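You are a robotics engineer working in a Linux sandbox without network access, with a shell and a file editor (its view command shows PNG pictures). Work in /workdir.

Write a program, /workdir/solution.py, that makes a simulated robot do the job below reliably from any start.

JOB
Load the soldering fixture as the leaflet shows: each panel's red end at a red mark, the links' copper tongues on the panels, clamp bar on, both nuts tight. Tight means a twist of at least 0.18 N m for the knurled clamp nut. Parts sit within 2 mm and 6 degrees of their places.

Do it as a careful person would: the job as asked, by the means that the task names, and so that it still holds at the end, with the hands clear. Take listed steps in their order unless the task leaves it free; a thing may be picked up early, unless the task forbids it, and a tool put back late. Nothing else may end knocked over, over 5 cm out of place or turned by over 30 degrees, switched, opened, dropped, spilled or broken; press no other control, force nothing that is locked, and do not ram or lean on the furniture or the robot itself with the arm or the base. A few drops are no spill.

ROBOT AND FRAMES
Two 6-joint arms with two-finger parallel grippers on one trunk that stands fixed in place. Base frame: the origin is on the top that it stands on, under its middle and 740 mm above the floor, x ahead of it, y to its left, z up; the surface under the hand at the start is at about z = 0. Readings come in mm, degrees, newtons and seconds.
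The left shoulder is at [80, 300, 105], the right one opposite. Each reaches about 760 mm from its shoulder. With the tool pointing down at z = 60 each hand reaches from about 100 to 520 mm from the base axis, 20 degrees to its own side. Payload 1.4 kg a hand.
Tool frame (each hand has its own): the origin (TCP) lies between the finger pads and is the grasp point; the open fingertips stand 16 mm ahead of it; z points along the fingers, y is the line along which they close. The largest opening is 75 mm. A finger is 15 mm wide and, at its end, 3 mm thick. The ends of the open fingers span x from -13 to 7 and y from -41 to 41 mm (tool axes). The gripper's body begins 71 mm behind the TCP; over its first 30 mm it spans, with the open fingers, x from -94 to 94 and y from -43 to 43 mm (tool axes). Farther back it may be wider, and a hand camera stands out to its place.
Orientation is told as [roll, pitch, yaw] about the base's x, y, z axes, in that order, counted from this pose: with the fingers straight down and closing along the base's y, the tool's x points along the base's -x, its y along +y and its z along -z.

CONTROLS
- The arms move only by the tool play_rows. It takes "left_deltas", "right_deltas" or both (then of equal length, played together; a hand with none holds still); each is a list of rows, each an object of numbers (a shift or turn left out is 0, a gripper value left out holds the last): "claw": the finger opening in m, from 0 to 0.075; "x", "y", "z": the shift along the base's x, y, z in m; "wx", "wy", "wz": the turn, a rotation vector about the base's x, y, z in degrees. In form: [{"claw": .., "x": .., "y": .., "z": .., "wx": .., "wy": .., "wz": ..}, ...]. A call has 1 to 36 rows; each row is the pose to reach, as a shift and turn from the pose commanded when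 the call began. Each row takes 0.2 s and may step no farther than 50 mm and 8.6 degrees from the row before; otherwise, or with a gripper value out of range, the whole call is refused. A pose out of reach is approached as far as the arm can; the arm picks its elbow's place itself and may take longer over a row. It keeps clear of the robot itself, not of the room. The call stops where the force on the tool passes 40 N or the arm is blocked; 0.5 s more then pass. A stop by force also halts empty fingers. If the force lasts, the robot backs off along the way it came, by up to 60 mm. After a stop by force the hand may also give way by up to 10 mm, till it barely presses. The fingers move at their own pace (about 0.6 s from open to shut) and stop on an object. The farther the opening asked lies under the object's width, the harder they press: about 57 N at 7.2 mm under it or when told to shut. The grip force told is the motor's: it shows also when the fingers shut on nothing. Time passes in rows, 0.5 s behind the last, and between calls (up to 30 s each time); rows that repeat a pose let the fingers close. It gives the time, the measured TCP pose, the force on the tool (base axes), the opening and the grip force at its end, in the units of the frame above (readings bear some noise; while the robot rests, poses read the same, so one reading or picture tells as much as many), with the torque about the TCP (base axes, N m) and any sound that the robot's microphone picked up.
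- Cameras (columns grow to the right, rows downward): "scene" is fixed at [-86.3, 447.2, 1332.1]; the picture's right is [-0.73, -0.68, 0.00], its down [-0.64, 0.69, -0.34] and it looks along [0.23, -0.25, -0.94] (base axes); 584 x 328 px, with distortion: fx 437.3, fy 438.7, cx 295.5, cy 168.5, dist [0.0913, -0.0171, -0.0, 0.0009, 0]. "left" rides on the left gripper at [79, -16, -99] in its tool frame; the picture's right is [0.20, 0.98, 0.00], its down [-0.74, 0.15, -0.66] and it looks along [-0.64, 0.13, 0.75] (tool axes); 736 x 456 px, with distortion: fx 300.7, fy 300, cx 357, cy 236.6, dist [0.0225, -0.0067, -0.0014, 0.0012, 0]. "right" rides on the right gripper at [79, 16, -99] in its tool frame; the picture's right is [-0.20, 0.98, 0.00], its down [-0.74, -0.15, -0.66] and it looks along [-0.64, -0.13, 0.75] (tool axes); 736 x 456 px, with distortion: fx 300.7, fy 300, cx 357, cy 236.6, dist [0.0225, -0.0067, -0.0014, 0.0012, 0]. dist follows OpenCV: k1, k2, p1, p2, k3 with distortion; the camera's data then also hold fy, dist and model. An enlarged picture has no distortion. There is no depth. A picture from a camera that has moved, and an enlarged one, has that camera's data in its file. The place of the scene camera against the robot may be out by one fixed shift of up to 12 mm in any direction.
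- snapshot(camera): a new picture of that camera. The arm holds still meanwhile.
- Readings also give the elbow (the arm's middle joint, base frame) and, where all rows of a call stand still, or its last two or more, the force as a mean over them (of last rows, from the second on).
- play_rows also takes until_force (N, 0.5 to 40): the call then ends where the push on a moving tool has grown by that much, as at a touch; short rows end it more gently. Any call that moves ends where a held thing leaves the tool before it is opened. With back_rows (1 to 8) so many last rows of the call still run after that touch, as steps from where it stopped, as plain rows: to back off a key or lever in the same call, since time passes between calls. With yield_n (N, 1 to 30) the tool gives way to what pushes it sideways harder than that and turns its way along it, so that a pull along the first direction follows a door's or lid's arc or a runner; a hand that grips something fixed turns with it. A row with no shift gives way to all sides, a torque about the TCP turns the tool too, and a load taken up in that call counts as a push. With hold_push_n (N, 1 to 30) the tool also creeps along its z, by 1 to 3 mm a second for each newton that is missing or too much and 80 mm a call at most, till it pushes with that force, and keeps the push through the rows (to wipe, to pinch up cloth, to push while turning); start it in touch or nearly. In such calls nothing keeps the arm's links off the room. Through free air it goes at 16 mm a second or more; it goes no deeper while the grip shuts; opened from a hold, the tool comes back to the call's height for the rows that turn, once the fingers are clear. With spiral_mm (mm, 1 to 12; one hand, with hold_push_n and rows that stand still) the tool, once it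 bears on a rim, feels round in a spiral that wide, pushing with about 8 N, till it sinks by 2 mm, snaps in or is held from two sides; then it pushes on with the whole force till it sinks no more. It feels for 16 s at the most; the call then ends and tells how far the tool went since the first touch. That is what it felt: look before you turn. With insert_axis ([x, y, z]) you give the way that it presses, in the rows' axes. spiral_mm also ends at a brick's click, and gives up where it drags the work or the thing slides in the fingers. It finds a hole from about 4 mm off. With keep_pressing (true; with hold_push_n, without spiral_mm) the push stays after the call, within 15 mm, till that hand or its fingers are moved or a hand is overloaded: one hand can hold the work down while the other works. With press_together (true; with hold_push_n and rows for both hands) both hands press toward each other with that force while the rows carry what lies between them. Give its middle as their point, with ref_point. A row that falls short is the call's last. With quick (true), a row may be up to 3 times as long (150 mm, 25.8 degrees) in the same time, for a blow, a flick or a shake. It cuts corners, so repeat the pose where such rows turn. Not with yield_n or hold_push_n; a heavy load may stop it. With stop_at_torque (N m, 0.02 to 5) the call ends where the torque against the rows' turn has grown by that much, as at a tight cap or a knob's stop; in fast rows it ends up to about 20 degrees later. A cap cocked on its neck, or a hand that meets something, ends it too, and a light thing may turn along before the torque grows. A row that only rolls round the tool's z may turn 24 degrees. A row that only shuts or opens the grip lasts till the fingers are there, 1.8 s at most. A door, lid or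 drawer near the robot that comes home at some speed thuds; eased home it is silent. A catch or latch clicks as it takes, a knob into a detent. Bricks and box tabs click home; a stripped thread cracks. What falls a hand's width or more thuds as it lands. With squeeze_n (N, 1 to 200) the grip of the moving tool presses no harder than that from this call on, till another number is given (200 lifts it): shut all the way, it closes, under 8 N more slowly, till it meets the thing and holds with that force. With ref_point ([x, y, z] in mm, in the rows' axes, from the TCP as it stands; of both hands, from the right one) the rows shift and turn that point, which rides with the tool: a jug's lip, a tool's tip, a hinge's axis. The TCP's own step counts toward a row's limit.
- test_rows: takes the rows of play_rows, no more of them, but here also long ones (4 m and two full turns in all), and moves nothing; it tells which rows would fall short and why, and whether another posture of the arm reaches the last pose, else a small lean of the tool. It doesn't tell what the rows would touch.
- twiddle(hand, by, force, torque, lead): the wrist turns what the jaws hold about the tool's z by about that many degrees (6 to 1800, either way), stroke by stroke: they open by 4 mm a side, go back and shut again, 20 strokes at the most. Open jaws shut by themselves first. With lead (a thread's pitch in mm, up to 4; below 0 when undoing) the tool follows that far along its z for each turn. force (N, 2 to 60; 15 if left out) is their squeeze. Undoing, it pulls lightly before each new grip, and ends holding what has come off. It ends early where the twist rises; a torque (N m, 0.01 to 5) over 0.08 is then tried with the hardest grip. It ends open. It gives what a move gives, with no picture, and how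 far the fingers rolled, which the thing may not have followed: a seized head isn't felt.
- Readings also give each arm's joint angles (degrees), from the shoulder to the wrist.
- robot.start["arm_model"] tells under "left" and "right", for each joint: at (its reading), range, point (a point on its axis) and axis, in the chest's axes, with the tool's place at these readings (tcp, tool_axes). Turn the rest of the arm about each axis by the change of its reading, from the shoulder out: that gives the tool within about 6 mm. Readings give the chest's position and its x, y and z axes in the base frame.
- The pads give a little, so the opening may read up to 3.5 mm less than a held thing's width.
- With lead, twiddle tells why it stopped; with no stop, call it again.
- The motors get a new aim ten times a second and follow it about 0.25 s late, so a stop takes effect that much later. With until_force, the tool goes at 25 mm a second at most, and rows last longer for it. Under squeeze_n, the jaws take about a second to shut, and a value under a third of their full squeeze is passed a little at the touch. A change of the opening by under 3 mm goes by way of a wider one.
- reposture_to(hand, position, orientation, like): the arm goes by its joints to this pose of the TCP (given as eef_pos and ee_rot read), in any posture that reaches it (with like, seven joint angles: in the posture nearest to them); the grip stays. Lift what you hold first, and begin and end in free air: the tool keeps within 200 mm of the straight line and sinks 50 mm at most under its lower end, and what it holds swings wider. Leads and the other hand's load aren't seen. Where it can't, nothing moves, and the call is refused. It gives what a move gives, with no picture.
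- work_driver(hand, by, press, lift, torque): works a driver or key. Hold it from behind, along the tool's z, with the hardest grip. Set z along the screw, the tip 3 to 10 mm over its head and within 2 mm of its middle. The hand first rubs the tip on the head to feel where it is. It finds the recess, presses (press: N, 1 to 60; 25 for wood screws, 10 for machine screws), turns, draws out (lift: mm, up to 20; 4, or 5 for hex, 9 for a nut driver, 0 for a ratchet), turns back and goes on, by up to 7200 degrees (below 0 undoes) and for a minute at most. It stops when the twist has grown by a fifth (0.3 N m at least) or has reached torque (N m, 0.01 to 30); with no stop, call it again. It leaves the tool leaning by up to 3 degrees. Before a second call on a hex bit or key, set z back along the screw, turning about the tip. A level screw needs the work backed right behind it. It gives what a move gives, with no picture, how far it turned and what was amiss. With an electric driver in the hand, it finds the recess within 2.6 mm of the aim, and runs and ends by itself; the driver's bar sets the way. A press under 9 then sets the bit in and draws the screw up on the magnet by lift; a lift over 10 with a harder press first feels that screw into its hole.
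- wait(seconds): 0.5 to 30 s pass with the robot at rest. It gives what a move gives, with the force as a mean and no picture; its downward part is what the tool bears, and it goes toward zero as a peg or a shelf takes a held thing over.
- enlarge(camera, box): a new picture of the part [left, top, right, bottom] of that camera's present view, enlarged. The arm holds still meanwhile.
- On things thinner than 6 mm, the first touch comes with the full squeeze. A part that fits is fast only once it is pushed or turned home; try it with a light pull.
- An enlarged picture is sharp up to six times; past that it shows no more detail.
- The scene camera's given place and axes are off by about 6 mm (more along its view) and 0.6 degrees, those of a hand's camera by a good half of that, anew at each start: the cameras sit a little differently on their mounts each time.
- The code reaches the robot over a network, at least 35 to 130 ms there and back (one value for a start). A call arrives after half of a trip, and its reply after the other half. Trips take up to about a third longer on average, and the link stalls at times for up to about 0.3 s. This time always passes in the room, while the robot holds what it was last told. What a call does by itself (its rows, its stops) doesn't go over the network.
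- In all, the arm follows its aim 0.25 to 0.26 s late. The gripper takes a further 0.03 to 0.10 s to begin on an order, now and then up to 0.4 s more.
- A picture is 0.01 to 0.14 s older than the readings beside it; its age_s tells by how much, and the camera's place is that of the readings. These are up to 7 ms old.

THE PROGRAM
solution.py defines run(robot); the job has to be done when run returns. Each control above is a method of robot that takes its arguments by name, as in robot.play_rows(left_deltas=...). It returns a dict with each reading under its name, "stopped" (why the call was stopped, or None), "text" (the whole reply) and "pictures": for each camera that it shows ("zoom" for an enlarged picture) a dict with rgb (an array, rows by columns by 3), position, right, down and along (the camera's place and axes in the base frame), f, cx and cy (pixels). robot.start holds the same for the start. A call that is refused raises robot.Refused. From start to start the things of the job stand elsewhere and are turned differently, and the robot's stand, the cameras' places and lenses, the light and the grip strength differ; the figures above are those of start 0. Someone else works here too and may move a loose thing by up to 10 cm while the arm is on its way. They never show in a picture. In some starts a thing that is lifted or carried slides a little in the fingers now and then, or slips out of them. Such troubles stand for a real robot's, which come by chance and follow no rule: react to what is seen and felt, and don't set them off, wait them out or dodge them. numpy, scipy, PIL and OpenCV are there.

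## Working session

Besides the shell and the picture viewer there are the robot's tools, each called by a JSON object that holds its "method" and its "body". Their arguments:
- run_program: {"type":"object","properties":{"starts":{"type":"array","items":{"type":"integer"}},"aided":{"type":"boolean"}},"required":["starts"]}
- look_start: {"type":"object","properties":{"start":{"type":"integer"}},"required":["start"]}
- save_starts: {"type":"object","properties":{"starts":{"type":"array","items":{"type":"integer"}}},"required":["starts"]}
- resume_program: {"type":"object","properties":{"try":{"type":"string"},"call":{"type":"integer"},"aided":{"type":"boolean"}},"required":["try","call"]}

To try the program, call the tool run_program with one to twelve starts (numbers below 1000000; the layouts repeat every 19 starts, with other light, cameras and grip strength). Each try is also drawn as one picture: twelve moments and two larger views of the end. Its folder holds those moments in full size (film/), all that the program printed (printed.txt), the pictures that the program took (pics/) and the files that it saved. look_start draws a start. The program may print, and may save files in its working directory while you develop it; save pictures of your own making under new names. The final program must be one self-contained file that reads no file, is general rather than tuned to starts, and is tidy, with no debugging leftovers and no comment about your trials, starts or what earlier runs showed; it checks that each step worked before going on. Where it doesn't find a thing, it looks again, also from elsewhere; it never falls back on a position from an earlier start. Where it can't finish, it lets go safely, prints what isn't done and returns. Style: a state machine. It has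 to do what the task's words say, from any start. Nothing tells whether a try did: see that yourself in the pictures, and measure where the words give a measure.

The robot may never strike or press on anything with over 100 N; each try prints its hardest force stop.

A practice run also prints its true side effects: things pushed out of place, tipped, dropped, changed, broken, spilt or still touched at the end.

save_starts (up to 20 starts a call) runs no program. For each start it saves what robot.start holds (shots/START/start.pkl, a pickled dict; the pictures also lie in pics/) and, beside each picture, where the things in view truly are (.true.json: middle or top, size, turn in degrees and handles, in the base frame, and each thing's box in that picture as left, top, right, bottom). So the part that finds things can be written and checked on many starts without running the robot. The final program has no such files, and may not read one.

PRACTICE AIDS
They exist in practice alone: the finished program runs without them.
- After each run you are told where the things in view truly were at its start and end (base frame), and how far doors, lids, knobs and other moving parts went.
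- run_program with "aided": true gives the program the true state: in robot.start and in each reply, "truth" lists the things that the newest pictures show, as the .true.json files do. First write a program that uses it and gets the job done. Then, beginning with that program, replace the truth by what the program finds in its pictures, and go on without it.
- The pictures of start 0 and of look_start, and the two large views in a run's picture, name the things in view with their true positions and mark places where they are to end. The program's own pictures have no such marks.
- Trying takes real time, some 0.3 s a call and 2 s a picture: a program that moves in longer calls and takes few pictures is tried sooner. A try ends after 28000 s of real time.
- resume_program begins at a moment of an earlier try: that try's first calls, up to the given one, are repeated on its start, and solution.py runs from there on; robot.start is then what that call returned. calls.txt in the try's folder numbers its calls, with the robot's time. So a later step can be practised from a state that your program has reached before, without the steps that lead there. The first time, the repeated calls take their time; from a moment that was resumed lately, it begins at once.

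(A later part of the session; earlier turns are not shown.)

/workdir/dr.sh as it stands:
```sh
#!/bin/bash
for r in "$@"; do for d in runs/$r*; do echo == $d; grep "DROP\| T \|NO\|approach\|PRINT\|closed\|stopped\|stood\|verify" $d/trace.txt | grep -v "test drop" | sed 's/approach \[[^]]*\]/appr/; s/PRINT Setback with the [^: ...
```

```bash
cd /workdir && ./dr.sh 063 064
```

```text
== runs/063_start59
560 DROP (306 29 83 y0 t180)
560     T | p nut 313 40 8 y-50 t0
567 appr right (313 40 2 y-1 t1)->(262 -32 35 y-75 t0) lean0 True c5
571 closed 26
577 DROP (265 15 83 y0 t180)
577     T | p nut 254 26 14 y-161 t0
584 appr right (253 26 7 y0 t2)->(262 -32 35 y-75 t0) lean0 True c5
588 closed 26
594 DROP (206 -70 83 y180 t180)
594     T | p nut 214 -87 20 y-124 t0
605 appr right (214 -89 10 y0 t0)->(262 -32 35 y44 t0) lean0 True c6
610 closed 26
616 DROP (274 50 83 y0 t180)
616     T | p nut 266 72 14 y16 t0
623 appr right (265 73 7 y1 t4)->(262 -32 35 y-75 t0) lean0 True c5
629 closed 27
635 DROP (248 -7 83 y-90 t180)
635     T | p nut 248 13 8 y-101 t4
642 appr right (249 13 1 y-1 t3)->(262 -32 35 y-30 t0) lean0 True c5
646 closed 26
651 DROP (251 -182 83 y0 t180)
651     T | p nut 241 -200 37 y95 t90
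689 NOT FOUND [241, -200, 37]
694 appr right (259 -654 6 y0 t3)->(262 -32 35 y74 t0) lean0 True c5
700 closed 26
707 DROP (214 -36 83 y-90 t180)
707     T | p nut 241 -200 37 y95 t90 | p nut 219 -58 22 y7 t36
778 appr right (223 -57 11 y-4 t30)->(300 20 0 y150 t0) lean8 False c22
782 closed 26
788 DROP (166 -154 82 y0 t180)
788     T | p nut 241 -200 37 y95 t90 | p nut 106 -129 8 y-37 t180
827 appr right (106 -128 15 y-162 t178)->(319 60 15 y-102 t178) lean178 False c30
831 closed 26
838 stood [-0 -0 0 -0 0. -0] [-1 -1 2]
845 appr right (319 61 18 y41 t179)->(350 120 17 y-171 t107) lean144 False c30
845     T 
849 closed 26
855 stood [ 0 0 7 -0. -0 0] [-0 2 3]
863 appr left (342 120 13 y90 t91)->(314 51 14 y149 t91) lean91 False c30
863     T | p nut 351 121 14 y-88 t90
867 closed 26
875 stood [-0. -1 -0 -0 0. -0] [ 2. -0 4]
882 appr left (316 50 13 y150 t89)->(377 58 1 y119 t15) lean52 False c30
882     T | p nut 241 -200 37 y95 t90 | p nut 319 58 14 y-30 t90
886 closed 26
891 stood [ 0 0 6 0 -0. -0] [0. 0 3]
899 appr left (365 59 -3 y0 t21)->(320 20 0 y0 t0) lean22 False c25
899     T | p nut 241 -200 37 y95 t90 | p nut 370 54 8 y13 t0
910 closed 26
923 appr left (320 21 -0 y-0 t9)->(262 -32 35 y-120 t0) lean0 True c7
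923     T | p nut 319 19 8 y16 t0
931 closed 26
938 PRINT real s 763 cpu 44 calls 938
== runs/064_start64
347 DROP (336 -64 81 y90 t180)
347     T | p bar 330 -39 30 y-154 t33
351 NOT FOUND [330, -39, 30]
354 appr right (331 -35 23 y23 t33)->(264 -89 23 y90 t0) lean11 True c73
361 closed 20
367 DROP (281 56 80 y0 t180)
367     T | p bar 279 67 34 y-76 t31
374 appr right (282 63 22 y104 t3)->(264 -89 23 y90 t0) lean0 True c27
381 closed 26
381 SETBACK the fingers did not close on the part.
388 appr right (286 65 30 y105 t34)->(264 -89 23 y90 t0) lean13 True c97
388     T | p bar 278 67 34 y-76 t36
394 closed 0
394 SETBACK the fingers did not close on the part.
401     T | p bar 279 66 34 y-76 t24
401 SETBACK the part is not where it was.
409 appr right (286 65 29 y105 t25)->(264 -89 23 y90 t0) lean31 True c106
416 closed 21
422 DROP (355 -94 79 y0 t180)
422     T | p bar 402 -107 6 y-99 t180
429 appr right (403 -111 1 y81 t0)->(264 -89 23 y90 t0) lean0 True c22
435 closed 19
441 DROP (278 -48 81 y0 t180)
441     T | p bar 290 -34 40 y-120 t180
448 appr right (296 -21 25 y59 t24)->(264 -89 23 y90 t0) lean3 True c134
456 closed 20
462 DROP (245 -4 81 y0 t180)
462     T | p bar 253 -17 31 y-85 t174
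469 appr right (256 -9 21 y94 t0)->(264 -89 23 y90 t0) lean0 True c22
473 closed 19
479 DROP (306 -167 81 y90 t180)
479     T | p bar 335 -185 15 y-98 t165
486 appr right (339 -183 2 y82 t1)->(264 -89 23 y90 t0) lean0 True c90
501 appr right (361 -210 23 y93 t12)->(264 -89 23 y90 t0) lean0 True c23
501     T | p bar 364 -185 12 y-86 t178
504 SETBACK the part does not lie under the hand as it seemed to.
511 appr right (366 -191 6 y94 t1)->(264 -89 23 y90 t0) lean0 True c21
515 closed 19
521 DROP (271 47 81 y0 t180)
521     T | p bar 323 81 18 y122 t8
531 appr left (308 106 28 y121 t8)->(264 -89 23 y90 t0) lean14 True c13
534 SETBACK the part does not lie under the hand as it seemed to.
541 appr left (305 110 28 y121 t6)->(264 -89 23 y90 t0) lean14 True c24
545 closed 19
551 DROP (260 104 81 y0 t180)
551     T | p bar 261 129 29 y-109 t88
559 SETBACK the part is not where it was.
568 SETBACK the part is not where it was.
577 SETBACK the part is not where it was.
591 SETBACK the part is not where it was.
598 SETBACK the part is not where it was.
607 appr left (239 14 -1 y72 t1)->(380 60 0 y90 t0) lean0 False c51
611   stopped play_rows stopped in row 2 (left hand): the force on the tool passed its limit at 40 N (the readings are f
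611 SETBACK the left arm was stopped in row 2 (left hand): the force on the tool passed its limit at 40 N (the readings 
618 SETBACK the part is not where it was.
631 SETBACK the part is not where it was.
641 SETBACK the part is not where it was.
650 appr left (238 12 -2 y72 t1)->(380 60 0 y90 t0) lean0 False c51
655   stopped play_rows stopped in row 2 (left hand): the force on the tool passed its limit at 46 N (the readings are f
655 SETBACK the left arm was stopped in row 2 (left hand): the force on the tool passed its limit at 46 N (the readings 
659 PRINT real s 510 cpu 26 calls 659
```

```bash
cd /workdir && cat build.sh && wc -l src/*.py && ls
```

```text
#!/bin/bash
# build.sh [extra files...] : joins the sources (and any test files) into solution.py; without extras the trace lines go
cd /workdir
python3 - "$@" <<'P'
import glob,sys,re
t='\n\n\n'.join(open(f).read().strip('\n') for f in sorted(glob.glob('src/*.py'))+sys.argv[1:])+'\n'
if not sys.argv[1:]: t=re.sub(r'(?m)^ *trace\(.*\n','',t)
open('solution.py','w').write(t)
P
python3 -m py_compile solution.py && wc -l solution.py
   101 src/a_geom.py
   289 src/b_shape.py
    65 src/c_things.py
   216 src/d_find.py
   125 src/e_kin.py
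   237 src/f_arm.py
   208 src/g_bench.py
   262 src/h_plan.py
   595 src/i_job.py
  2098 total
__pycache__
build.sh
cfg.py
cfg_drop.py
cfg_loosen.py
cfg_wedge.py
dev.py
dr.sh
ed.py
lib0.py
mont.py
mv.py
pics
rd.py
rec.py
refit.py
runs
sb.sh
shots
show.py
solution.py
src
src_bak_053
src_bak_060
src_v035
start0
t1.py
t2.py
t3.py
t4.py
t5.py
t_a.py
t_b.py
t_bar3.py
t_barend.py
t_bias.py
t_c.py
t_cal.py
t_cal2.py
t_cal3.py
t_conv.py
t_fall.py
t_find.py
t_fing.py
t_fix.py
t_fixall.py
t_insp.py
t_job.py
t_k2.py
t_kin.py
t_links.py
t_nut2.py
t_nut3.py
t_p2.py
t_parts.py
t_plan.py
t_rect.py
t_refit.py
t_refit2.py
t_refit3.py
t_refit4.py
t_rim.py
t_step.py
t_steps.py
tr.sh
tt.py
view
x_body.py
x_survey.py
```

```bash
cd /workdir && cat src/a_geom.py src/b_shape.py
```

```text
import contextlib
import dataclasses
import enum
import functools
import itertools
import math
import re

import cv2
import numpy as np
from scipy.optimize import linear_sum_assignment
from scipy.spatial import ConvexHull
from scipy.spatial.transform import Rotation

# ----------------------------------------------------------------------------------------------
# Geometry. Poses are 4 x 4 matrices in mm; angles are in degrees.
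# ----------------------------------------------------------------------------------------------

UP = np.array([0.0, 0.0, 1.0])
TOOL_DOWN = np.diag([-1.0, 1.0, -1.0, 1.0])


def shift(x=0.0, y=0.0, z=0.0):
    pose = np.eye(4)
    pose[:3, 3] = x, y, z
    return pose


def turn(x=0.0, y=0.0, z=0.0):
    pose = np.eye(4)
    pose[:3, :3] = cv2.Rodrigues(np.radians(np.array([x, y, z], float)))[0]
    return pose


def inverse(pose):
    result = np.eye(4)
    result[:3, :3] = pose[:3, :3].T
    result[:3, 3] = -pose[:3, :3].T @ pose[:3, 3]
    return result


def apply(pose, points):
    return np.asarray(points, float) @ pose[:3, :3].T + pose[:3, 3]


def place_of(pose):
    return pose[:3, 3].copy()


def at_height(pose, height):
    return shift(z=height - pose[2, 3]) @ pose


def rotation_vector(matrix):
    return Rotation.from_matrix(matrix[:3, :3]).as_rotvec(degrees=True)


def difference(goal, pose):
    """The shift and the turn, in the parent's axes, that take pose to goal."""
    return np.r_[goal[:3, 3] - pose[:3, 3], rotation_vector(goal[:3, :3] @ pose[:3, :3].T)]


def moved(pose, step):
    """The pose after a shift and a turn about its own origin, both in the parent's axes."""
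    result = turn(*step[3:]) @ pose
    result[:3, 3] = pose[:3, 3] + step[:3]
    return result


def steps_along(start, poses):
    """Each pose's difference from the start, with the turn counted on past half a circle."""
    steps = [np.zeros(6)]
    for pose in poses:
        step = difference(pose, start)
        other_way = np.r_[step[:3], step[3:] - 360 * unit(step[3:])]
        steps.append(min(step, other_way, key=lambda option: length(option - steps[-1])))
    return steps[1:]


def yaw_of(pose):
    return math.degrees(math.atan2(pose[1, 0] - pose[0, 1], pose[0, 0] + pose[1, 1]))


def tilt_of(pose):
    return math.degrees(math.acos(np.clip(pose[2, 2], -1, 1)))


def level(pose, height):
    return shift(*pose[:2, 3], height) @ turn(z=yaw_of(pose))


def wrapped(angle):
    return (angle + 180.0) % 360.0 - 180.0


def length(vector):
    return float(np.linalg.norm(vector))


def unit(vectors):
    return vectors / np.maximum(np.linalg.norm(vectors, axis=-1, keepdims=True), 1e-12)
# ----------------------------------------------------------------------------------------------
# Shapes: things made of coloured convex solids, and their outlines in a picture.
# ----------------------------------------------------------------------------------------------

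NOTHING, PLATE, DARK, SHADED, RED, BLUE, CELL, WOOD, COPPER, STRIP, HOLE, STEEL, FINGER, PALM, MAT = range(15)
BRASS = WOOD     # they look alike


def contrast_table():
    """For two materials: the mix of a view's layers that is larger on the first."""
    table = np.zeros((MAT + 1, MAT + 1, 5), np.float32)
    red, green, blue, greenness, warmth = np.eye(5)
    brightness = 0.4 * (red + green + blue)
    pairs = [
        (RED, (NOTHING, PLATE, DARK, SHADED, CELL, BLUE, STEEL, MAT, WOOD, COPPER, HOLE), red - green),
        (BLUE, (NOTHING, PLATE, DARK, SHADED, MAT, STEEL, WOOD), blue - 0.3 * red - 0.7 * green),
        (BLUE, (CELL,), 1.6 * (green - red)),
        (BLUE, (HOLE,), blue),
        (WOOD, (PLATE, STEEL), 3 * (green - blue)),
        (WOOD, (DARK, SHADED, CELL), 2.2 * (green - blue)),
        (WOOD, (MAT,), 1.2 * (red - blue)),
        (WOOD, (NOTHING,), 800 * warmth),
        (WOOD, (HOLE,), brightness),
        (WOOD, (STRIP,), 1.5 * green - 0.9 * red),
        (COPPER, (NOTHING, DARK, SHADED, CELL, MAT), 500 * warmth + 0.3 * brightness),
        (COPPER, (PLATE,), 900 * warmth),
        (COPPER, (WOOD,), red - green),
        (CELL, (DARK, SHADED), 1.2 * (blue - red)),
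        (PLATE, (DARK,), brightness),
        (PLATE, (MAT,), -900 * greenness),
        (MAT, (DARK,), brightness),
        (NOTHING, (DARK, FINGER), brightness),
    ]
    for first, others, mix in pairs:
        for second in others:
            table[first, second] = mix
            table[second, first] = np.negative(mix)
    return table


CONTRAST = contrast_table()


def box(x0, x1, y0, y1, z0, z1):
    return np.array(list(itertools.product((x0, x1), (y0, y1), (z0, z1))), float)


def cylinder(x, y, radius, z0, z1, sides=20):
    angles = np.arange(sides) * 2 * np.pi / sides
    radius *= 1 + (np.pi / sides) ** 2 / 3
    return np.array([(x + radius * np.cos(a), y + radius * np.sin(a), z)
                     for z in (z0, z1) for a in angles])


class Shape:
    """A list of (corners, material) solids, prepared for ray casting and outline finding."""

    def __init__(self, solids):
        self.solids = solids
        self.materials = np.array([material for _, material in solids])
        self.corners = np.vstack([corners for corners, _ in solids])
        planes, first_planes, edges, offset = [], [], [], 0
        for number, (corners, _) in enumerate(solids):
            hull = ConvexHull(corners)
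            _, keep, face = np.unique(hull.equations.round(4) + 0.0, axis=0,
                                      return_index=True, return_inverse=True)
            face = face.ravel() + len(planes)
            for one, neighbours in enumerate(hull.neighbors):
                for other in neighbours:
                    if face[one] < face[other]:
                        ends = np.intersect1d(hull.simplices[one], hull.simplices[other]) + offset
                        edges.append((*ends, face[one], face[other], number))
            first_planes.append(len(planes))
            planes.extend(hull.equations[keep])
            offset += len(corners)
        self.planes, self.first_planes, self.edges = map(np.array, (planes, first_planes, edges))

    def cast(self, pose, rays):
        """Depth and material that the camera's rays meet, with the shape at this pose before it."""
        eye = place_of(inverse(pose))
        slope = (self.planes[:, :3] @ pose[:3, :3].T).astype(np.float32) @ rays.T.astype(np.float32)
        slope[slope == 0] = 1e-9
        depth = -(self.planes[:, :3] @ eye + self.planes[:, 3]).astype(np.float32)[:, None] / slope
        enter = np.maximum.reduceat(np.where(slope < 0, depth, -np.inf), self.first_planes)
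        leave = np.minimum.reduceat(np.where(slope > 0, depth, np.inf), self.first_planes)
        enter[(enter >= leave) | (enter <= 0)] = np.inf
        nearest = enter.min(axis=0)
        return nearest, np.where(np.isfinite(nearest), self.materials[enter.argmin(axis=0)], NOTHING)

    def distance(self, points):
        """Roughly how far the nearest of these points (own frame) is outside the shape."""
        heights = self.planes[:, :3] @ points.T + self.planes[:, 3:]
        return float(np.maximum.reduceat(heights, self.first_planes).min())

    def rim_samples(self, pose, spacing):
        """Points on the solids' silhouettes, as (corner, corner, share of the way, material)."""
        facing = self.planes[:, :3] @ place_of(inverse(pose)) + self.planes[:, 3] > 0
        corners = apply(pose, self.corners)
        edges = self.edges[facing[self.edges[:, 2]] != facing[self.edges[:, 3]]]
        start, end = corners[edges[:, 0]], corners[edges[:, 1]]
        angle = np.linalg.norm(unit(start) - unit(end), axis=1)
        counts = np.minimum(np.floor(angle / spacing + 0.85), 160).astype(int)
        shares = np.concatenate([(np.arange(n) + 0.5) / max(n, 1) for n in counts])
        edges = np.repeat(edges, counts, axis=0)
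        return edges[:, 0], edges[:, 1], shares, self.materials[edges[:, 4]]


class View:
    """A picture without distortion, and the camera's pose as the robot reads it."""

    def __init__(self, picture):
        self.f, self.centre = picture["f"], np.array([picture["cx"], picture["cy"]])
        rgb = np.ascontiguousarray(picture["rgb"])
        if picture.get("dist") is not None:
            lens = np.array([[self.f, 0, self.centre[0]], [0, self.f, self.centre[1]], [0, 0, 1]])
            true_lens = lens.copy()
            true_lens[1, 1] = picture["fy"]
            rgb = cv2.undistort(rgb, true_lens, np.array(picture["dist"], float), None, lens)
        self.rgb = cv2.GaussianBlur(rgb.astype(np.float32), (0, 0), 0.8)
        red, green, blue = np.moveaxis(self.rgb + 10, -1, 0)
        self.layers = np.dstack([self.rgb, green / (red + green + blue), (red - blue) / (red + green + blue + 300)])
        self.size = np.array(rgb.shape[1::-1])
        axes = np.column_stack([picture["right"], picture["down"], picture["along"]])
        self.read_pose = shift(*picture["position"]) @ turn(*rotation_vector(axes))
        self.pose, self.fingers = self.read_pose, []

    def project(self, points):
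        return points[..., :2] / np.maximum(points[..., 2:], 1.0) * self.f + self.centre

    def rays(self, pixels):
        flat = (np.asarray(pixels, float) - self.centre) / self.f
        return np.concatenate([flat, np.ones(flat.shape[:-1] + (1,))], axis=-1)

    def inside(self, pixels, margin=0):
        return np.all((pixels >= margin) & (pixels <= self.size - 1 - margin), axis=-1)

    def area(self, point, zoom):
        """The box to enlarge, so as to see a point of the camera's frame that many times larger."""
        half = self.size / zoom / 2
        middle = np.clip(self.project(point), half, self.size - half)
        return [int(value) for value in (*(middle - half), *(middle + half))]

    def pixels(self, points):
        return self.project(apply(inverse(self.pose), points))

    def ground(self, pixels, height):
        """The points of the base frame at this height that show at these pixels."""
        rays, eye = self.rays(pixels) @ self.pose[:3, :3].T, place_of(self.pose)
        return eye + rays * (height - eye[2]) / np.minimum(rays[..., 2:], -1e-3)

    def paint(self):
        return paint_of(self.rgb)

    def colours(self, pixels):
        pixels = pixels.astype(np.float32)
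        return cv2.remap(self.layers, pixels[..., 0], pixels[..., 1], cv2.INTER_LINEAR,
                         borderMode=cv2.BORDER_REPLICATE)


def paint_of(colours):
    """Names the material of each colour, where the colour alone tells it."""
    rgb = colours[..., :3]
    r, g, b = np.moveaxis(rgb, -1, 0)
    bluish = (b - r > 0.2 * b + 8) & (b > g + 4)
    tests = {
        RED: (r - g > 35) & (g - b < 0.25 * (r - g)),
        WOOD: (r - b > 0.14 * r + 4) & (r > g - 3) & (g - b > 0.55 * (r - b)),
        BLUE: bluish & (g - r > 0.36 * (b - r)),
        CELL: bluish,
        MAT: (g - r > 0.12 * g + 3) & (g - b > 0.04 * g),
        DARK: (r + g + b < 330) & (np.ptp(rgb, axis=-1) < 16),
    }
    return np.select(list(tests.values()), list(tests), NOTHING).astype(np.uint8)


def cast_all(scene, rays):
    depth, material = np.full(len(rays), np.inf), np.full(len(rays), NOTHING)
    for shape, pose in scene:
        new_depth, new_material = shape.cast(pose, rays)
        material = np.where(new_depth < depth, new_material, material)
        depth = np.minimum(depth, new_depth)
    return depth, material


class Outline:
    """Those points of a shape's outline that show in a view as an edge between two colours."""

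    def __init__(self, view, shape, pose, others=(), spacing=7.0):
        first, second, shares, own = shape.rim_samples(pose, spacing / view.f)
        self.along = unit(shape.corners[second] - shape.corners[first])
        self.points = shape.corners[first] + shares[:, None] * (shape.corners[second] - shape.corners[first])
        self.source = np.column_stack([first, second, shares, own])
        pixels, normals = self.project(view, pose)
        shown = view.inside(pixels, 4) & (apply(pose, self.points)[:, 2] > 20) & (own != STEEL)
        self.keep(shown)
        pixels, normals, own = pixels[shown], normals[shown], own[shown]
        self.mix = np.zeros((0, 4), np.float32)
        if not len(pixels):
            return
        probes = np.vstack([pixels + normals * step for step in (0.4, -0.4, 2.5, -2.5)])
        depth, material = cast_all([(shape, pose), *others], view.rays(probes))
        depth, material = depth.reshape(4, -1), material.reshape(4, -1)
        mix = CONTRAST[material[0], material[1]]
        shown = ((depth[:2].max(axis=0) > apply(pose, self.points)[:, 2] - 1.0) & mix.any(axis=1)
                 & (material[0] == material[2]) & (material[1] == material[3])
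                 & (material[:2] == own).any(axis=0))
        self.keep(shown)
        self.mix = mix[shown]

    def __len__(self):
        return len(self.points)

    def keep(self, chosen):
        self.points, self.along, self.source = self.points[chosen], self.along[chosen], self.source[chosen]

    def project(self, view, pose):
        pixels = view.project(apply(pose, self.points))
        tangents = unit(view.project(apply(pose, self.points + 0.1 * self.along)) - pixels)
        return pixels, tangents[:, ::-1] * (1, -1)

    def best_shifts(self, view, pose, shifts, width):
        """Up to three distinct shifts (camera axes) that lay the outline well on edges, and how well."""
        normals = self.project(view, pose)[1] * width
        pixels = view.project(apply(pose, self.points) + shifts[:, None])
        step = np.sum((view.colours(pixels + normals) - view.colours(pixels - normals)) * self.mix, axis=2)
        merits, best = np.tanh(step / 40).mean(axis=1), []
        for i in np.argsort(-merits)[:30]:
            if all(length(shifts[i] - other) > 4 for other, _ in best):
                best.append((shifts[i], merits[i]))
        return best[:3]

    def search(self, view, pose, reach):
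        """Looks across the outline for the edges: where they are, their normals, which were found."""
        pixels, normals = self.project(view, pose)
        steps = np.arange(-reach - 2, reach + 3)
        line = pixels[:, None] + normals[:, None] * steps[:, None]
        side = 1.5 * normals[:, None, ::-1] * (1, -1)
        colours = (view.colours(line - side) + view.colours(line) + view.colours(line + side)) / 3
        profile = np.einsum("nsc,nc->ns", colours, self.mix)
        slope = (profile[:, 2:] - profile[:, :-2]) / 2
        before, peak, after = slope[:, :-2], slope[:, 1:-1], slope[:, 2:]
        nearness = 1 - 0.5 * (steps[2:-2] / reach) ** 2
        merit = np.where((peak >= before) & (peak >= after), peak, 0) * nearness
        best = np.arange(len(merit)), merit.argmax(axis=1)
        bend = np.maximum(2 * peak[best] - before[best] - after[best], 1e-6)
        offset = best[1] - reach + np.clip((after[best] - before[best]) / (2 * bend), -0.5, 0.5)
        return pixels + normals * offset[:, None], normals, merit[best] > 3.0


class Fit:
    """A shape's pose before the camera, adjusted until its outline lies on the picture's edges.

    doubt: how far the guess may be off, as a shift along and a turn about the shape's own axes.
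    """

    def __init__(self, view, shape, guess, doubt, others=(), reaches=(14, 8, 4, 3), start=None,
                 spacing=7.0):
        self.pose = guess if start is None else start
        self.share, self.count, self.merit, self.spread = 0.0, 0, -math.inf, np.array(doubt, float)
        firmness = np.diag(1 / np.square(doubt, dtype=float))
        for reach in reaches:
            outline = Outline(view, shape, self.pose, others, spacing)
            if len(outline) < 6:
                return
            for _ in range(2):
                edges, normals, found = outline.search(view, self.pose, reach)
                for softness in np.geomspace(reach / 2, max(reach / 6, 0.6), 4):
                    self._step(view, outline.points[found], edges[found], normals[found],
                               softness, guess, firmness)
        edges, normals, found = outline.search(view, self.pose, 3)
        misses = np.sum((edges - outline.project(view, self.pose)[0]) * normals, axis=1)
        self.matched = found & (np.abs(misses) < 1.5)
        self.outline, self.count, self.share = outline, int(self.matched.sum()), self.matched.mean()
        surprise = np.sum((difference(inverse(guess) @ self.pose, np.eye(4)) / doubt) ** 2)
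        self.merit = self.count - 2.0 * (len(outline) - self.count) - surprise

    def _step(self, view, points, edges, normals, softness, guess, firmness):
        seen = apply(self.pose, points)
        misses = np.sum((edges - view.project(seen)) * normals, axis=1)
        pull = np.column_stack([normals, -np.sum(normals * seen[:, :2], axis=1) / seen[:, 2]])
        pull = pull * view.f / seen[:, 2:] @ self.pose[:3, :3]
        jacobian = np.hstack([pull, np.radians(np.cross(points, pull))])
        weights = 0.5 / (1 + (misses / softness) ** 2) ** 2
        to_guess = difference(inverse(self.pose) @ guess, np.eye(4))
        covariance = np.linalg.inv(jacobian.T * weights @ jacobian + firmness)
        step = covariance @ (jacobian.T * weights @ misses + firmness @ to_guess)
        self.pose = self.pose @ moved(np.eye(4), step)
        self.spread = np.sqrt(np.diag(covariance))
```

```bash
cd /workdir && cat src/c_things.py src/d_find.py src/e_kin.py
```

```text
# ----------------------------------------------------------------------------------------------
# The things of the job. Each frame has its origin in the middle of the underside, with z up.
# ----------------------------------------------------------------------------------------------

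PLATE_TOP, PAD_TOP, COLLAR_TOP, GUIDE_TOP, STUD_TOP = 12.0, 20.0, 24.5, 26.0, 43.0
BAR_SEAT = PAD_TOP + 3
NUT_SEAT = BAR_SEAT + 12
NEST_Y = (116.0, 58.0, 0.0, -58.0, -116.0)
MARK_SIDE = (-1, 1, -1, 1, -1)
MARKS = np.array([(53.5 * side, y, PLATE_TOP) for side, y in zip(MARK_SIDE, NEST_Y)])
PIN_X, STUD_Y = 39.7, 158.0


def fixture_solids(covered=()):
    """covered: the y of the nests whose pad lies in a panel's shadow."""
    solids = [(box(-66, 66, -184, 184, -1, 0), MAT), (box(-59.8, 59.8, -177.7, 177.7, 0, PLATE_TOP), PLATE)]
    guide = ((0, PLATE_TOP), (3.5, PLATE_TOP), (0, 23.3), (1.8, GUIDE_TOP), (3.5, GUIDE_TOP))
    for (mark_x, y, _) in MARKS:
        solids.append((box(mark_x - 4, mark_x + 4, y - 16, y + 16, PLATE_TOP, PLATE_TOP + 0.05), RED))
        solids.append((box(-24.7, 24.7, y - 11.75, y + 11.75, PLATE_TOP, PAD_TOP - 0.3),
                       SHADED if y in covered else DARK))
        for a, b in itertools.product((-1, 1), repeat=2):
            beside = [(21 * a + w, y + b * (18.5 + u), z) for w in (-3.5, 3.5) for u, z in guide]
            at_end = [(a * (29.5 + u), y + 12.5 * b + w, z) for w in (-3.5, 3.5) for u, z in guide]
            solids += [(np.array(beside), DARK), (np.array(at_end), DARK)]
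    for y in (-STUD_Y, STUD_Y):
        solids.append((cylinder(0, y, 9, PLATE_TOP, COLLAR_TOP, 12), STEEL))
        solids.append((cylinder(0, y, 3, COLLAR_TOP, STUD_TOP, 8), STEEL))
    return solids


def hole(x, radius, z):
    return cylinder(x, 0, radius, z, z + 0.02, 10), HOLE


@functools.lru_cache(maxsize=64)
def finger_shape(opening):
    """Both fingers in the tool's frame, from sections of z, front x, back x, inner y, outer y."""
    sections = ((16, 4.7, -4.1, 0, 2.15), (14.5, 6.6, -6.3, 0, 2.4), (4, 5.9, -16.2, 0, 4.85),
                (-10, 5.8, -29.3, 0.9, 7.3), (-26, 5.6, -43.8, 1.9, 14.1), (-40, 5.6, -60.7, 3.9, 20))
    solids = [(box(-75, 5, -60, 60, -90, -62), PALM)]
    for side in (-1, 1):
        rings = [[(x, side * (opening / 2 + y), z) for x in (front, back) for y in (inner, outer)]
                 for z, front, back, inner, outer in sections]
        solids += [(np.array(lower + upper), FINGER) for lower, upper in zip(rings, rings[1:])]
        solids.append((box(-90, 7, side * opening / 2, side * (opening / 2 + 32), -75, -40), PALM))
    return Shape(solids)


HAND_OUTLINE = np.array([(x, y, z) for y in (-60, -40, -20, 0, 20, 40, 60) for z in range(6, -100, -10)
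                         for x in ((7, z - 20) if z > -45 else (94 if z < -70 else 7, max(z - 20, -94)))])
FIXTURE = Shape(fixture_solids())
PANEL = Shape([(box(-28.65, 28.65, -17.85, 17.85, -0.1, 3), DARK), (box(21.8, 28.65, -17.85, 17.85, 3, 3.02), RED),
               (box(-21.45, 21.8, -15.95, 15.95, 3, 3.02), CELL),
               (box(23.1, 27.55, -2.9, 2.9, 3, 3.04), COPPER), (box(-27.55, -23.1, -2.9, 2.9, 3, 3.04), COPPER)])
LINK = Shape([(box(-35.6, 35.6, -6, 6, 0, 22), WOOD), hole(-18, 2.4, 22), hole(18, 2.4, 22),
              (box(-31.2, 31.2, 6, 7, 11, 15.8), STRIP),
              (box(26.4, 31.4, 6, 16.8, 11.5, 12.3), COPPER), (box(-31.4, -26.4, 6, 16.8, 11.5, 12.3), COPPER)])
BAR_HOLES = [hole(-STUD_Y, 3.9, 12), hole(STUD_Y, 3.9, 12)]
BAR = Shape([(box(-171.8, 171.8, -9.9, 9.9, 2.2, 12), BLUE), *BAR_HOLES])
# Seen from nearly straight above, the bar's glossy sides mirror their surroundings, and only its top is blue.
BAR_FROM_ABOVE = Shape([(np.vstack([box(-171.8, 171.8, -9.9, 9.9, 11.9, 12),
                                    box(-171.8, 171.8, -8, 8, 2.2, 3)]), BLUE), *BAR_HOLES])
NUT = Shape([(np.vstack([cylinder(0, 0, 13.7, 5.9, 14.1), cylinder(0, 0, 12.95, 6, 15)]), RED),
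             (cylinder(0, 0, 6.5, 0, 6, 12), BRASS), hole(0, 3.25, 15), hole(0, 3, -0.02)])
# ----------------------------------------------------------------------------------------------
# Finding things in a view.
# ----------------------------------------------------------------------------------------------

WORK_AREA = np.array([(20.0, -820.0), (560.0, 820.0)])


def locate(view, shape, guesses, doubt, others=(), span=0.0, finalists=3):
    """The best fit of a shape near any of the guesses; fit.world is its pose in the base frame.

    others: (shape, pose) of what may hide it or lie behind it. span: how far round to search.
    """
    to_camera = inverse(view.pose)
    if shape is BAR and guesses:
        _, aside, above = apply(inverse(guesses[0]), place_of(view.pose))
        shape = BAR_FROM_ABOVE if abs(aside) < 8 + 0.19 * above else BAR
    others = view.fingers + [(other, to_camera @ pose) for other, pose in others]
    steps = np.linspace(-span, span, 2 * round(span / 2.5) + 1)
    shifts = np.array(list(itertools.product(steps, steps, [0.0]))) @ to_camera[:3, :3].T
    starts = []
    for guess in guesses:
        guess = to_camera @ guess
        outline = Outline(view, shape, guess, others, spacing=9)
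        if len(outline) >= 6:
            scale = view.f / np.median(apply(guess, outline.points)[:, 2])
            for rank, (offset, merit) in enumerate(outline.best_shifts(view, guess, shifts, max(1.5 * scale, 1.5))):
                starts.append((rank, -merit, scale, guess, shift(*offset) @ guess))
    fits = []
    for rank, _, scale, guess, start in sorted(starts, key=lambda entry: entry[:2])[:finalists]:
        if rank and any(fit.share > 0.88 for fit in fits):
            break
        reaches = [round(max(mm * scale, least)) for mm, least in ((4, 6), (2, 4), (1, 3), (0, 3))]
        fit = Fit(view, shape, guess, doubt, others, reaches, start, spacing=np.clip(2.5 * scale, 3, 7))
        fit.world = view.pose @ fit.pose
        fits.append(fit)
    return max(fits, key=lambda fit: fit.merit, default=None)


def good(fit, share=0.7, count=25):
    return fit is not None and fit.share >= share and fit.count >= count


def patch_outlines(view, material, height):
    """The outlines of the patches of a material's colour in the work area, as they would lie at that height."""
    mask = (view.paint == material).astype(np.uint8)
    gap = max(3, round(view.f / 70))
    mask = cv2.morphologyEx(mask, cv2.MORPH_CLOSE, np.ones((gap, gap), np.uint8))
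    mask = cv2.morphologyEx(mask, cv2.MORPH_OPEN, np.ones((2, 2), np.uint8))
    for contour in cv2.findContours(mask, cv2.RETR_EXTERNAL, cv2.CHAIN_APPROX_SIMPLE)[0]:
        points = view.ground(contour[:, 0], height)[:, :2].astype(np.float32)
        middle = cv2.minAreaRect(points)[0]
        if cv2.contourArea(contour) > 20 and np.all((WORK_AREA[0] < middle) & (middle < WORK_AREA[1])):
            yield points


def rectangle_round(points):
    (x, y), (long, short), yaw = cv2.minAreaRect(points)
    return shift(x, y) @ turn(z=yaw if long > short else yaw + 90), max(long, short), min(long, short)


def patches(view, material, height):
    """The same patches, as (pose, length, width)."""
    return map(rectangle_round, patch_outlines(view, material, height))


def find_fixture(view, angle_doubt, near=None):
    """Fits the fixture where red marks lie as its own do: near a known pose, or else wholly in view."""
    spots = np.array([place_of(pose)[:2] for pose, long, short in patches(view, RED, PLATE_TOP)
                      if 22 < long < 44 and short < 16])
    guesses = []
    for (a, b), (m, n) in itertools.product(itertools.combinations(spots, 2),
                                            itertools.permutations(MARKS[:, :2], 2)):
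        if abs(length(b - a) / length(n - m) - 1) < 0.1:
            yaw = math.degrees(math.atan2(*(b - a)[::-1]) - math.atan2(*(n - m)[::-1]))
            guess = shift(*(a + b) / 2) @ turn(z=yaw) @ shift(*-(m + n) / 2)
            if all(length(difference(guess, other)) > 8 for other in guesses):
                guesses.append(guess)
    if near is not None:
        guesses = [near] + [guess for guess in guesses if length(difference(guess, near)) < 55]
    fit = locate(view, FIXTURE, guesses, (15, 15, 12, angle_doubt, angle_doubt, 4), span=10, finalists=6)
    if good(fit, 0.8, 200) and (near is not None or view.inside(view.pixels(apply(fit.world, MARKS)), 10).all()):
        return fit
    return None


def slants(angle, count):
    return [turn(*angle * turn(z=yaw)[:3, 0]) for yaw in np.arange(count) * 360 / count]


def panel_guesses(view):
    for pose, long, short in patches(view, CELL, 14):
        if 25 < long < 62 and 15 < short < 46:
            for slant in [np.eye(4)] + slants(20, 4):
                yield [pose @ shift(z=11) @ slant @ turn(z=yaw) for yaw in (0, 90, 180, 270)]
    for pose, long, short in patches(view, RED, 14):
        if 26 < long < 46 and short < 14:
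            yield [pose @ turn(z=yaw) @ shift(x=-25.5, z=11) for yaw in (90, 270)]


def link_guesses(view):
    for outline in patch_outlines(view, WOOD, 14):
        pose, long, short = rectangle_round(outline)
        if 45 < long < 125 and 7 < short < 60:
            for roll in (0, 90, -47, -137):     # upright, on its back, and either way on its tongues
                yield [pose @ turn(z=yaw + skew) @ shift(z=14) @ turn(x=roll) @ shift(z=-11)
                       for yaw in (0, 180) for skew in (-9, 0, 9)]
        if 125 < long + short < 280:     # links that touch: one may lie along each straight side
            corners = cv2.approxPolyDP(outline, 3.0, True)[:, 0]
            for a, b in zip(corners, np.roll(corners, 1, axis=0)):
                if length(b - a) > 45:
                    side = shift(*(a + b) / 2, 3) @ turn(z=math.degrees(math.atan2(*(b - a)[::-1])))
                    yield [side @ shift(end * (length(b - a) / 2 - 36), inward) @ turn(z=yaw)
                           for end in (-1, 1) for inward in (-8, 8) for yaw in (0, 180)]


def bar_guesses(view):
    for height, roll in ((0, 0), (BAR_SEAT, 0), (BAR_SEAT + 3, -25), (BAR_SEAT + 3, 25)):
        for pose, long, short in patches(view, BLUE, height + 8):
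            if 90 < long < 420 and 14 < short < 60:
                yield [pose @ shift(end * (long / 2 - 174), 0, height) @ turn(x=roll) for end in (-1, 1)]


def nut_guesses(view):
    for pose, long, short in patches(view, RED, 12):
        if 22 < long < 70 and 18 < short < 40:
            for x in (0,) if long < 44 else (15 - long / 2, 0, long / 2 - 15):
                yield [shift(*apply(pose, (x, 0, 13))) @ slant @ shift(z=-10) for slant in [np.eye(4)] + slants(25, 6)]
        if 22 < long < 56 and 7 < short < 44:
            yield [pose @ shift(z=7) @ turn(x=180) @ shift(z=-10)]
            yield [pose @ shift(z=16) @ turn(z=yaw) @ turn(x=90) @ shift(z=-10) for yaw in range(0, 360, 30)]


@dataclasses.dataclass(eq=False)
class Kind:
    """A sort of part: how it looks, how it is held and how it goes into its place."""
    name: str
    shape: Shape
    guesses: object      # gives, for a view, lists of poses at which one may lie
    doubt: tuple         # how far off such a guess may be
    width: float         # between the fingers
    opening: float       # of the fingers as they come down round it
    tip_height: float    # of the fingertips over its underside, in the grip
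    leans: tuple         # at which the hand may hold it
    asides: tuple        # how far from its middle
    squeeze: float
    entry: float         # how far over its seat it first meets a guide, pin or stud
    drop: float          # how far it may be left to slide down by itself, if the hand gets no lower
    span: float          # from its middle to what has to line up with the fixture
    tolerance: float     # how well it has to be lined up before it is lowered
    twins: tuple         # turns about z after which it is the same

    @property
    def height(self):
        return self.shape.corners[:, 2].max()

    @property
    def middle(self):
        return self.shape.solids[0][0].mean(axis=0)

    @property
    def radius(self):
        return np.linalg.norm(self.shape.corners[:, :2], axis=1).max()

    def doubt_of(self, pose):
        """The height and tilt of a part that leans on something are less sure."""
        slant = 0 if self.has_fallen(pose) else tilt_of(pose)
        return np.maximum(self.doubt, slant * np.array([0, 0, 0.15, 0.5, 0.5, 0]))

    def has_fallen(self, pose):
        return tilt_of(pose) > {LINKS: 30, NUTS: 45}.get(self, 180)

    def either_way(self, pose):
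        """The pose, and the one turned end for end if that is a different one."""
        middle = apply(pose, self.middle)
        return [pose] if 180 in self.twins else [pose, shift(*middle) @ turn(z=180) @ shift(*-middle) @ pose
                                                 if self.has_fallen(pose) else pose @ turn(z=180)]

    def gap(self, pose, other):
        """How far apart the middles of two such parts are, seen from above."""
        return length((apply(pose, self.middle) - apply(other, self.middle))[:2])

    def find(self, view, expected, upset):
        """The fits of all that the view shows, found by their colour or at the expected poses.

        upset: whether one may have fallen over.
        """
        guessed = [poses for poses in self.guesses(view) if upset or tilt_of(poses[0]) < 10]
        fits = [locate(view, self.shape, poses, self.doubt_of(poses[0]), span=10, finalists=4)
                for poses in guessed + [[pose] for pose in expected if upset or not self.has_fallen(pose)]]
        fits += [locate(view, self.shape, self.either_way(fit.world)[1:], self.doubt) for fit in fits if good(fit, 0.5)]
        fits = [fit for fit in filter(good, fits) if fit.merit > 15]
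        upright = [fit for fit in fits if not self.has_fallen(fit.world)]
        found = []
        for fit in sorted(fits, key=lambda fit: -fit.merit):
            # A link has much the same outline however it lies, so a fallen one has to fit clearly better.
            rivals = [other.share for other in upright if self is LINKS and self.gap(fit.world, other.world) < 20]
            credible = fit in upright or good(fit, max(rivals + [0.8]) + 0.07, 36)
            distinct = all(self.gap(fit.world, other.world) > 12 and self is not BARS for other in found)
            if credible and distinct and fit.spread[:2].max() < 7.5:
                found.append(fit)
        return found


PANELS = Kind("panel", PANEL, panel_guesses, doubt=(10, 10, 8, 3, 3, 10),
              width=36, opening=50, tip_height=-2.5, leans=(0, -14, 14, -23, 23), asides=(0,), squeeze=25,
              entry=GUIDE_TOP - PAD_TOP, drop=3.8, span=25, tolerance=1.3, twins=(0,))
LINKS = Kind("link", LINK, link_guesses, doubt=(10, 10, 8, 3, 3, 10),
             width=12, opening=28, tip_height=11, leans=(0, -14, 14, 28), asides=(0, -14, 14), squeeze=40,
             entry=GUIDE_TOP - PLATE_TOP, drop=7, span=18, tolerance=0.9, twins=(0,))
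BARS = Kind("clamp bar", BAR, bar_guesses, doubt=(10, 10, 2, 1, 1, 10),
            width=20, opening=36, tip_height=3, leans=(0, -14, 14), asides=(0,), squeeze=200,
            entry=STUD_TOP - COLLAR_TOP, drop=4, span=STUD_Y, tolerance=1.1, twins=(0, 180))
NUTS = Kind("nut", NUT, nut_guesses, doubt=(10, 10, 8, 10, 10, 10),
            width=27.5, opening=43, tip_height=5, leans=(0, 14, 25), asides=(0,), squeeze=30,
            entry=8, drop=1.3, span=0, tolerance=0.7, twins=tuple(range(0, 360, 15)))
KINDS = PANELS, LINKS, BARS, NUTS
# ----------------------------------------------------------------------------------------------
# Kinematics, from the robot's own arm model.
# ----------------------------------------------------------------------------------------------

class Linkage:
    """An arm's six angles: swing, upper arm, elbow, wrist pitch, wrist side tilt, roll."""

    def __init__(self, model, chest):
        real = [i for i, axis in enumerate(model["axis"]) if any(axis)]
        axes, at, ranges = (np.array(model[key], float)[real] for key in ("axis", "at", "range"))
        points = np.array(model["point"])[real] + chest
        tool = shift(*np.add(model["tcp"], chest)) @ turn(*rotation_vector(np.array(model["tool_axes"]).T))
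        wrist = points[5] + axes[5] * np.dot(points[4] - points[5], axes[5])
        self.base = np.array([*points[0, :2], points[1, 2]])
        self.offset, self.upper, self.fore, self.drop = np.linalg.norm(
            np.diff([self.base, *points[1:4], wrist], axis=0), axis=1)
        self.wrist = apply(inverse(tool), wrist)
        angles = self.angles(tool)
        swung = turn(z=angles[0])[:3, :3]
        signs = np.sign(np.sum(axes * swung.T[[2, 1, 1, 1, 0, 2]], axis=1))
        self.limits = np.sort(angles[:, None] + signs[:, None] * (ranges - at[:, None]), axis=1)
        self.limits[2, 0] = 12.0

    def pose(self, angles):
        swing, upper, elbow, pitch, side, roll = angles
        return (shift(*self.base) @ turn(z=swing) @ shift(x=self.offset) @ turn(y=upper)
                @ shift(z=self.upper) @ turn(y=elbow) @ shift(z=self.fore) @ turn(y=pitch)
                @ shift(z=-self.drop) @ turn(x=side) @ turn(z=roll) @ TOOL_DOWN @ shift(*-self.wrist))

    def angles(self, pose):
        """The angles for a tool pose; out of reach, the elbow comes out straight."""
        x, y, z = apply(pose, self.wrist) - self.base
        swing = math.atan2(y, x)
        hand = turn(z=-math.degrees(swing)) @ pose @ TOOL_DOWN
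        pitch, roll = math.atan2(hand[0, 2], hand[2, 2]), math.atan2(hand[1, 0], hand[1, 1])
        side = -math.atan2(hand[1, 2], math.hypot(hand[1, 0], hand[1, 1]))
        out = math.hypot(x, y) - self.offset + self.drop * math.sin(pitch)
        up = z + self.drop * math.cos(pitch)
        bend = (out ** 2 + up ** 2 - self.upper ** 2 - self.fore ** 2) / (2 * self.upper * self.fore)
        elbow = math.acos(min(max(bend, -1.0), 1.0))
        upper = math.atan2(out, up) - math.atan2(self.fore * math.sin(elbow),
                                                 self.upper + self.fore * math.cos(elbow))
        return np.degrees([swing, upper, elbow, pitch - upper - elbow, side, roll])

    def margin(self, angles):
        """How many degrees the joint nearest to its end has left."""
        return float(min((angles - self.limits[:, 0]).min(), (self.limits[:, 1] - angles).min()))

    def path(self, start, end, shares):
        """Tool poses on the way between two, with the wrist swinging round the arm's base."""
        def polar(pose):
            angles, wrist = self.angles(pose), apply(pose, self.wrist) - self.base
            return np.array([angles[0], length(wrist[:2]), wrist[2], angles[1:4].sum(), *angles[4:]])

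        return [shift(*self.base) @ turn(z=swing) @ shift(x=out, z=up) @ turn(y=pitch) @ turn(x=side)
                @ turn(z=roll) @ TOOL_DOWN @ shift(*-self.wrist)
                for swing, out, up, pitch, side, roll
                in polar(start) + np.outer(shares, polar(end) - polar(start))]


class Calibration:
    """The fixture's place and both arms' errors, fitted to the hands' sightings of the fixture.

    An arm's values: six joint offsets, two sags, and a shift and a tilt of its foot.
    """

    ARM_DOUBT = (0.7, 0.6, 0.6, 2.5, 2.5, 3.5, 0.5, 0.3, 20, 20, 20, 0.3, 1.0)
    SIGHTING_DOUBT = np.array([1.0, 1.0, 1.0, 0.25, 0.25, 0.25])
    START_DOUBT = 1.8     # of the TCP's read place in the pose that the arm starts in
    SLOTS = {"left": slice(3, 16), "right": slice(16, 29)}

    def __init__(self):
        self.doubt = np.array((30, 30, 6) + 2 * self.ARM_DOUBT)
        self.prior, self.values = np.zeros((2, len(self.doubt)))
        self.clues, self.slopes, self.postures = [], [], []

    def begin(self, fixture, arms):
        self.prior[:3] = self.values[:3] = *fixture[:2, 3], yaw_of(fixture)
        for arm in arms:
            self.solve(functools.partial(self.start_misses, arm))

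    def fixture(self, values=None):
        x, y, yaw = (self.values if values is None else values)[:3]
        return shift(x, y) @ turn(z=yaw)

    def foot(self, arm, values):
        return moved(np.eye(4), np.r_[values[self.SLOTS[arm.side]][8:], 0])

    def errors(self, arm, angles, values):
        """True minus read joint angles: a fixed part, and a sag that grows with the arm's reach."""
        own = values[self.SLOTS[arm.side]]
        upper, fore = np.sin(np.radians([angles[1], angles[1] + angles[2]]))
        return own[:6] + [0, own[6] * (upper + fore - 1.2), own[7] * (fore - 0.9), 0, 0, 0]

    def true_pose(self, arm, read_pose, values=None):
        values, angles = self.values if values is None else values, arm.linkage.angles(read_pose)
        return self.foot(arm, values) @ arm.linkage.pose(angles + self.errors(arm, angles, values))

    def read_angles(self, arm, true_pose):
        angles = arm.linkage.angles(inverse(self.foot(arm, self.values)) @ true_pose)
        return angles - self.errors(arm, angles, self.values)

    def start_misses(self, arm, values):
        return difference(arm.start_pose, self.true_pose(arm, arm.start_pose, values))[:3] / self.START_DOUBT

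    def sighting_misses(self, arm, read_pose, tool_on_fixture, values):
        seen = self.fixture(values) @ tool_on_fixture
        return difference(seen, self.true_pose(arm, read_pose, values)) / self.SIGHTING_DOUBT

    def add(self, arm, tool_on_fixture):
        angles = arm.linkage.angles(arm.read_pose)
        if not any(other is arm and np.abs(old - angles).max() < 8 for other, old in self.postures):
            self.postures.append((arm, angles))
            self.solve(functools.partial(self.sighting_misses, arm, arm.read_pose, tool_on_fixture))
            trace("calib", arm.side, self.clues[-1](self.values), self.values[:3], self.values[self.SLOTS[arm.side]])

    def solve(self, clue):
        """Fits the values anew with one more clue: a function of them that should give zeros."""
        steps = np.eye(len(self.values)) / 10
        self.clues.append(clue)
        self.slopes.append(10 * np.transpose([clue(self.values + step) for step in steps] - clue(self.values)))
        jacobian = np.vstack(self.slopes + [np.diag(1 / self.doubt)])
        for _ in range(4):
            misses = [known(self.values) for known in self.clues] + [(self.values - self.prior) / self.doubt]
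            self.values = self.values - np.linalg.lstsq(jacobian, np.concatenate(misses), rcond=None)[0]
```

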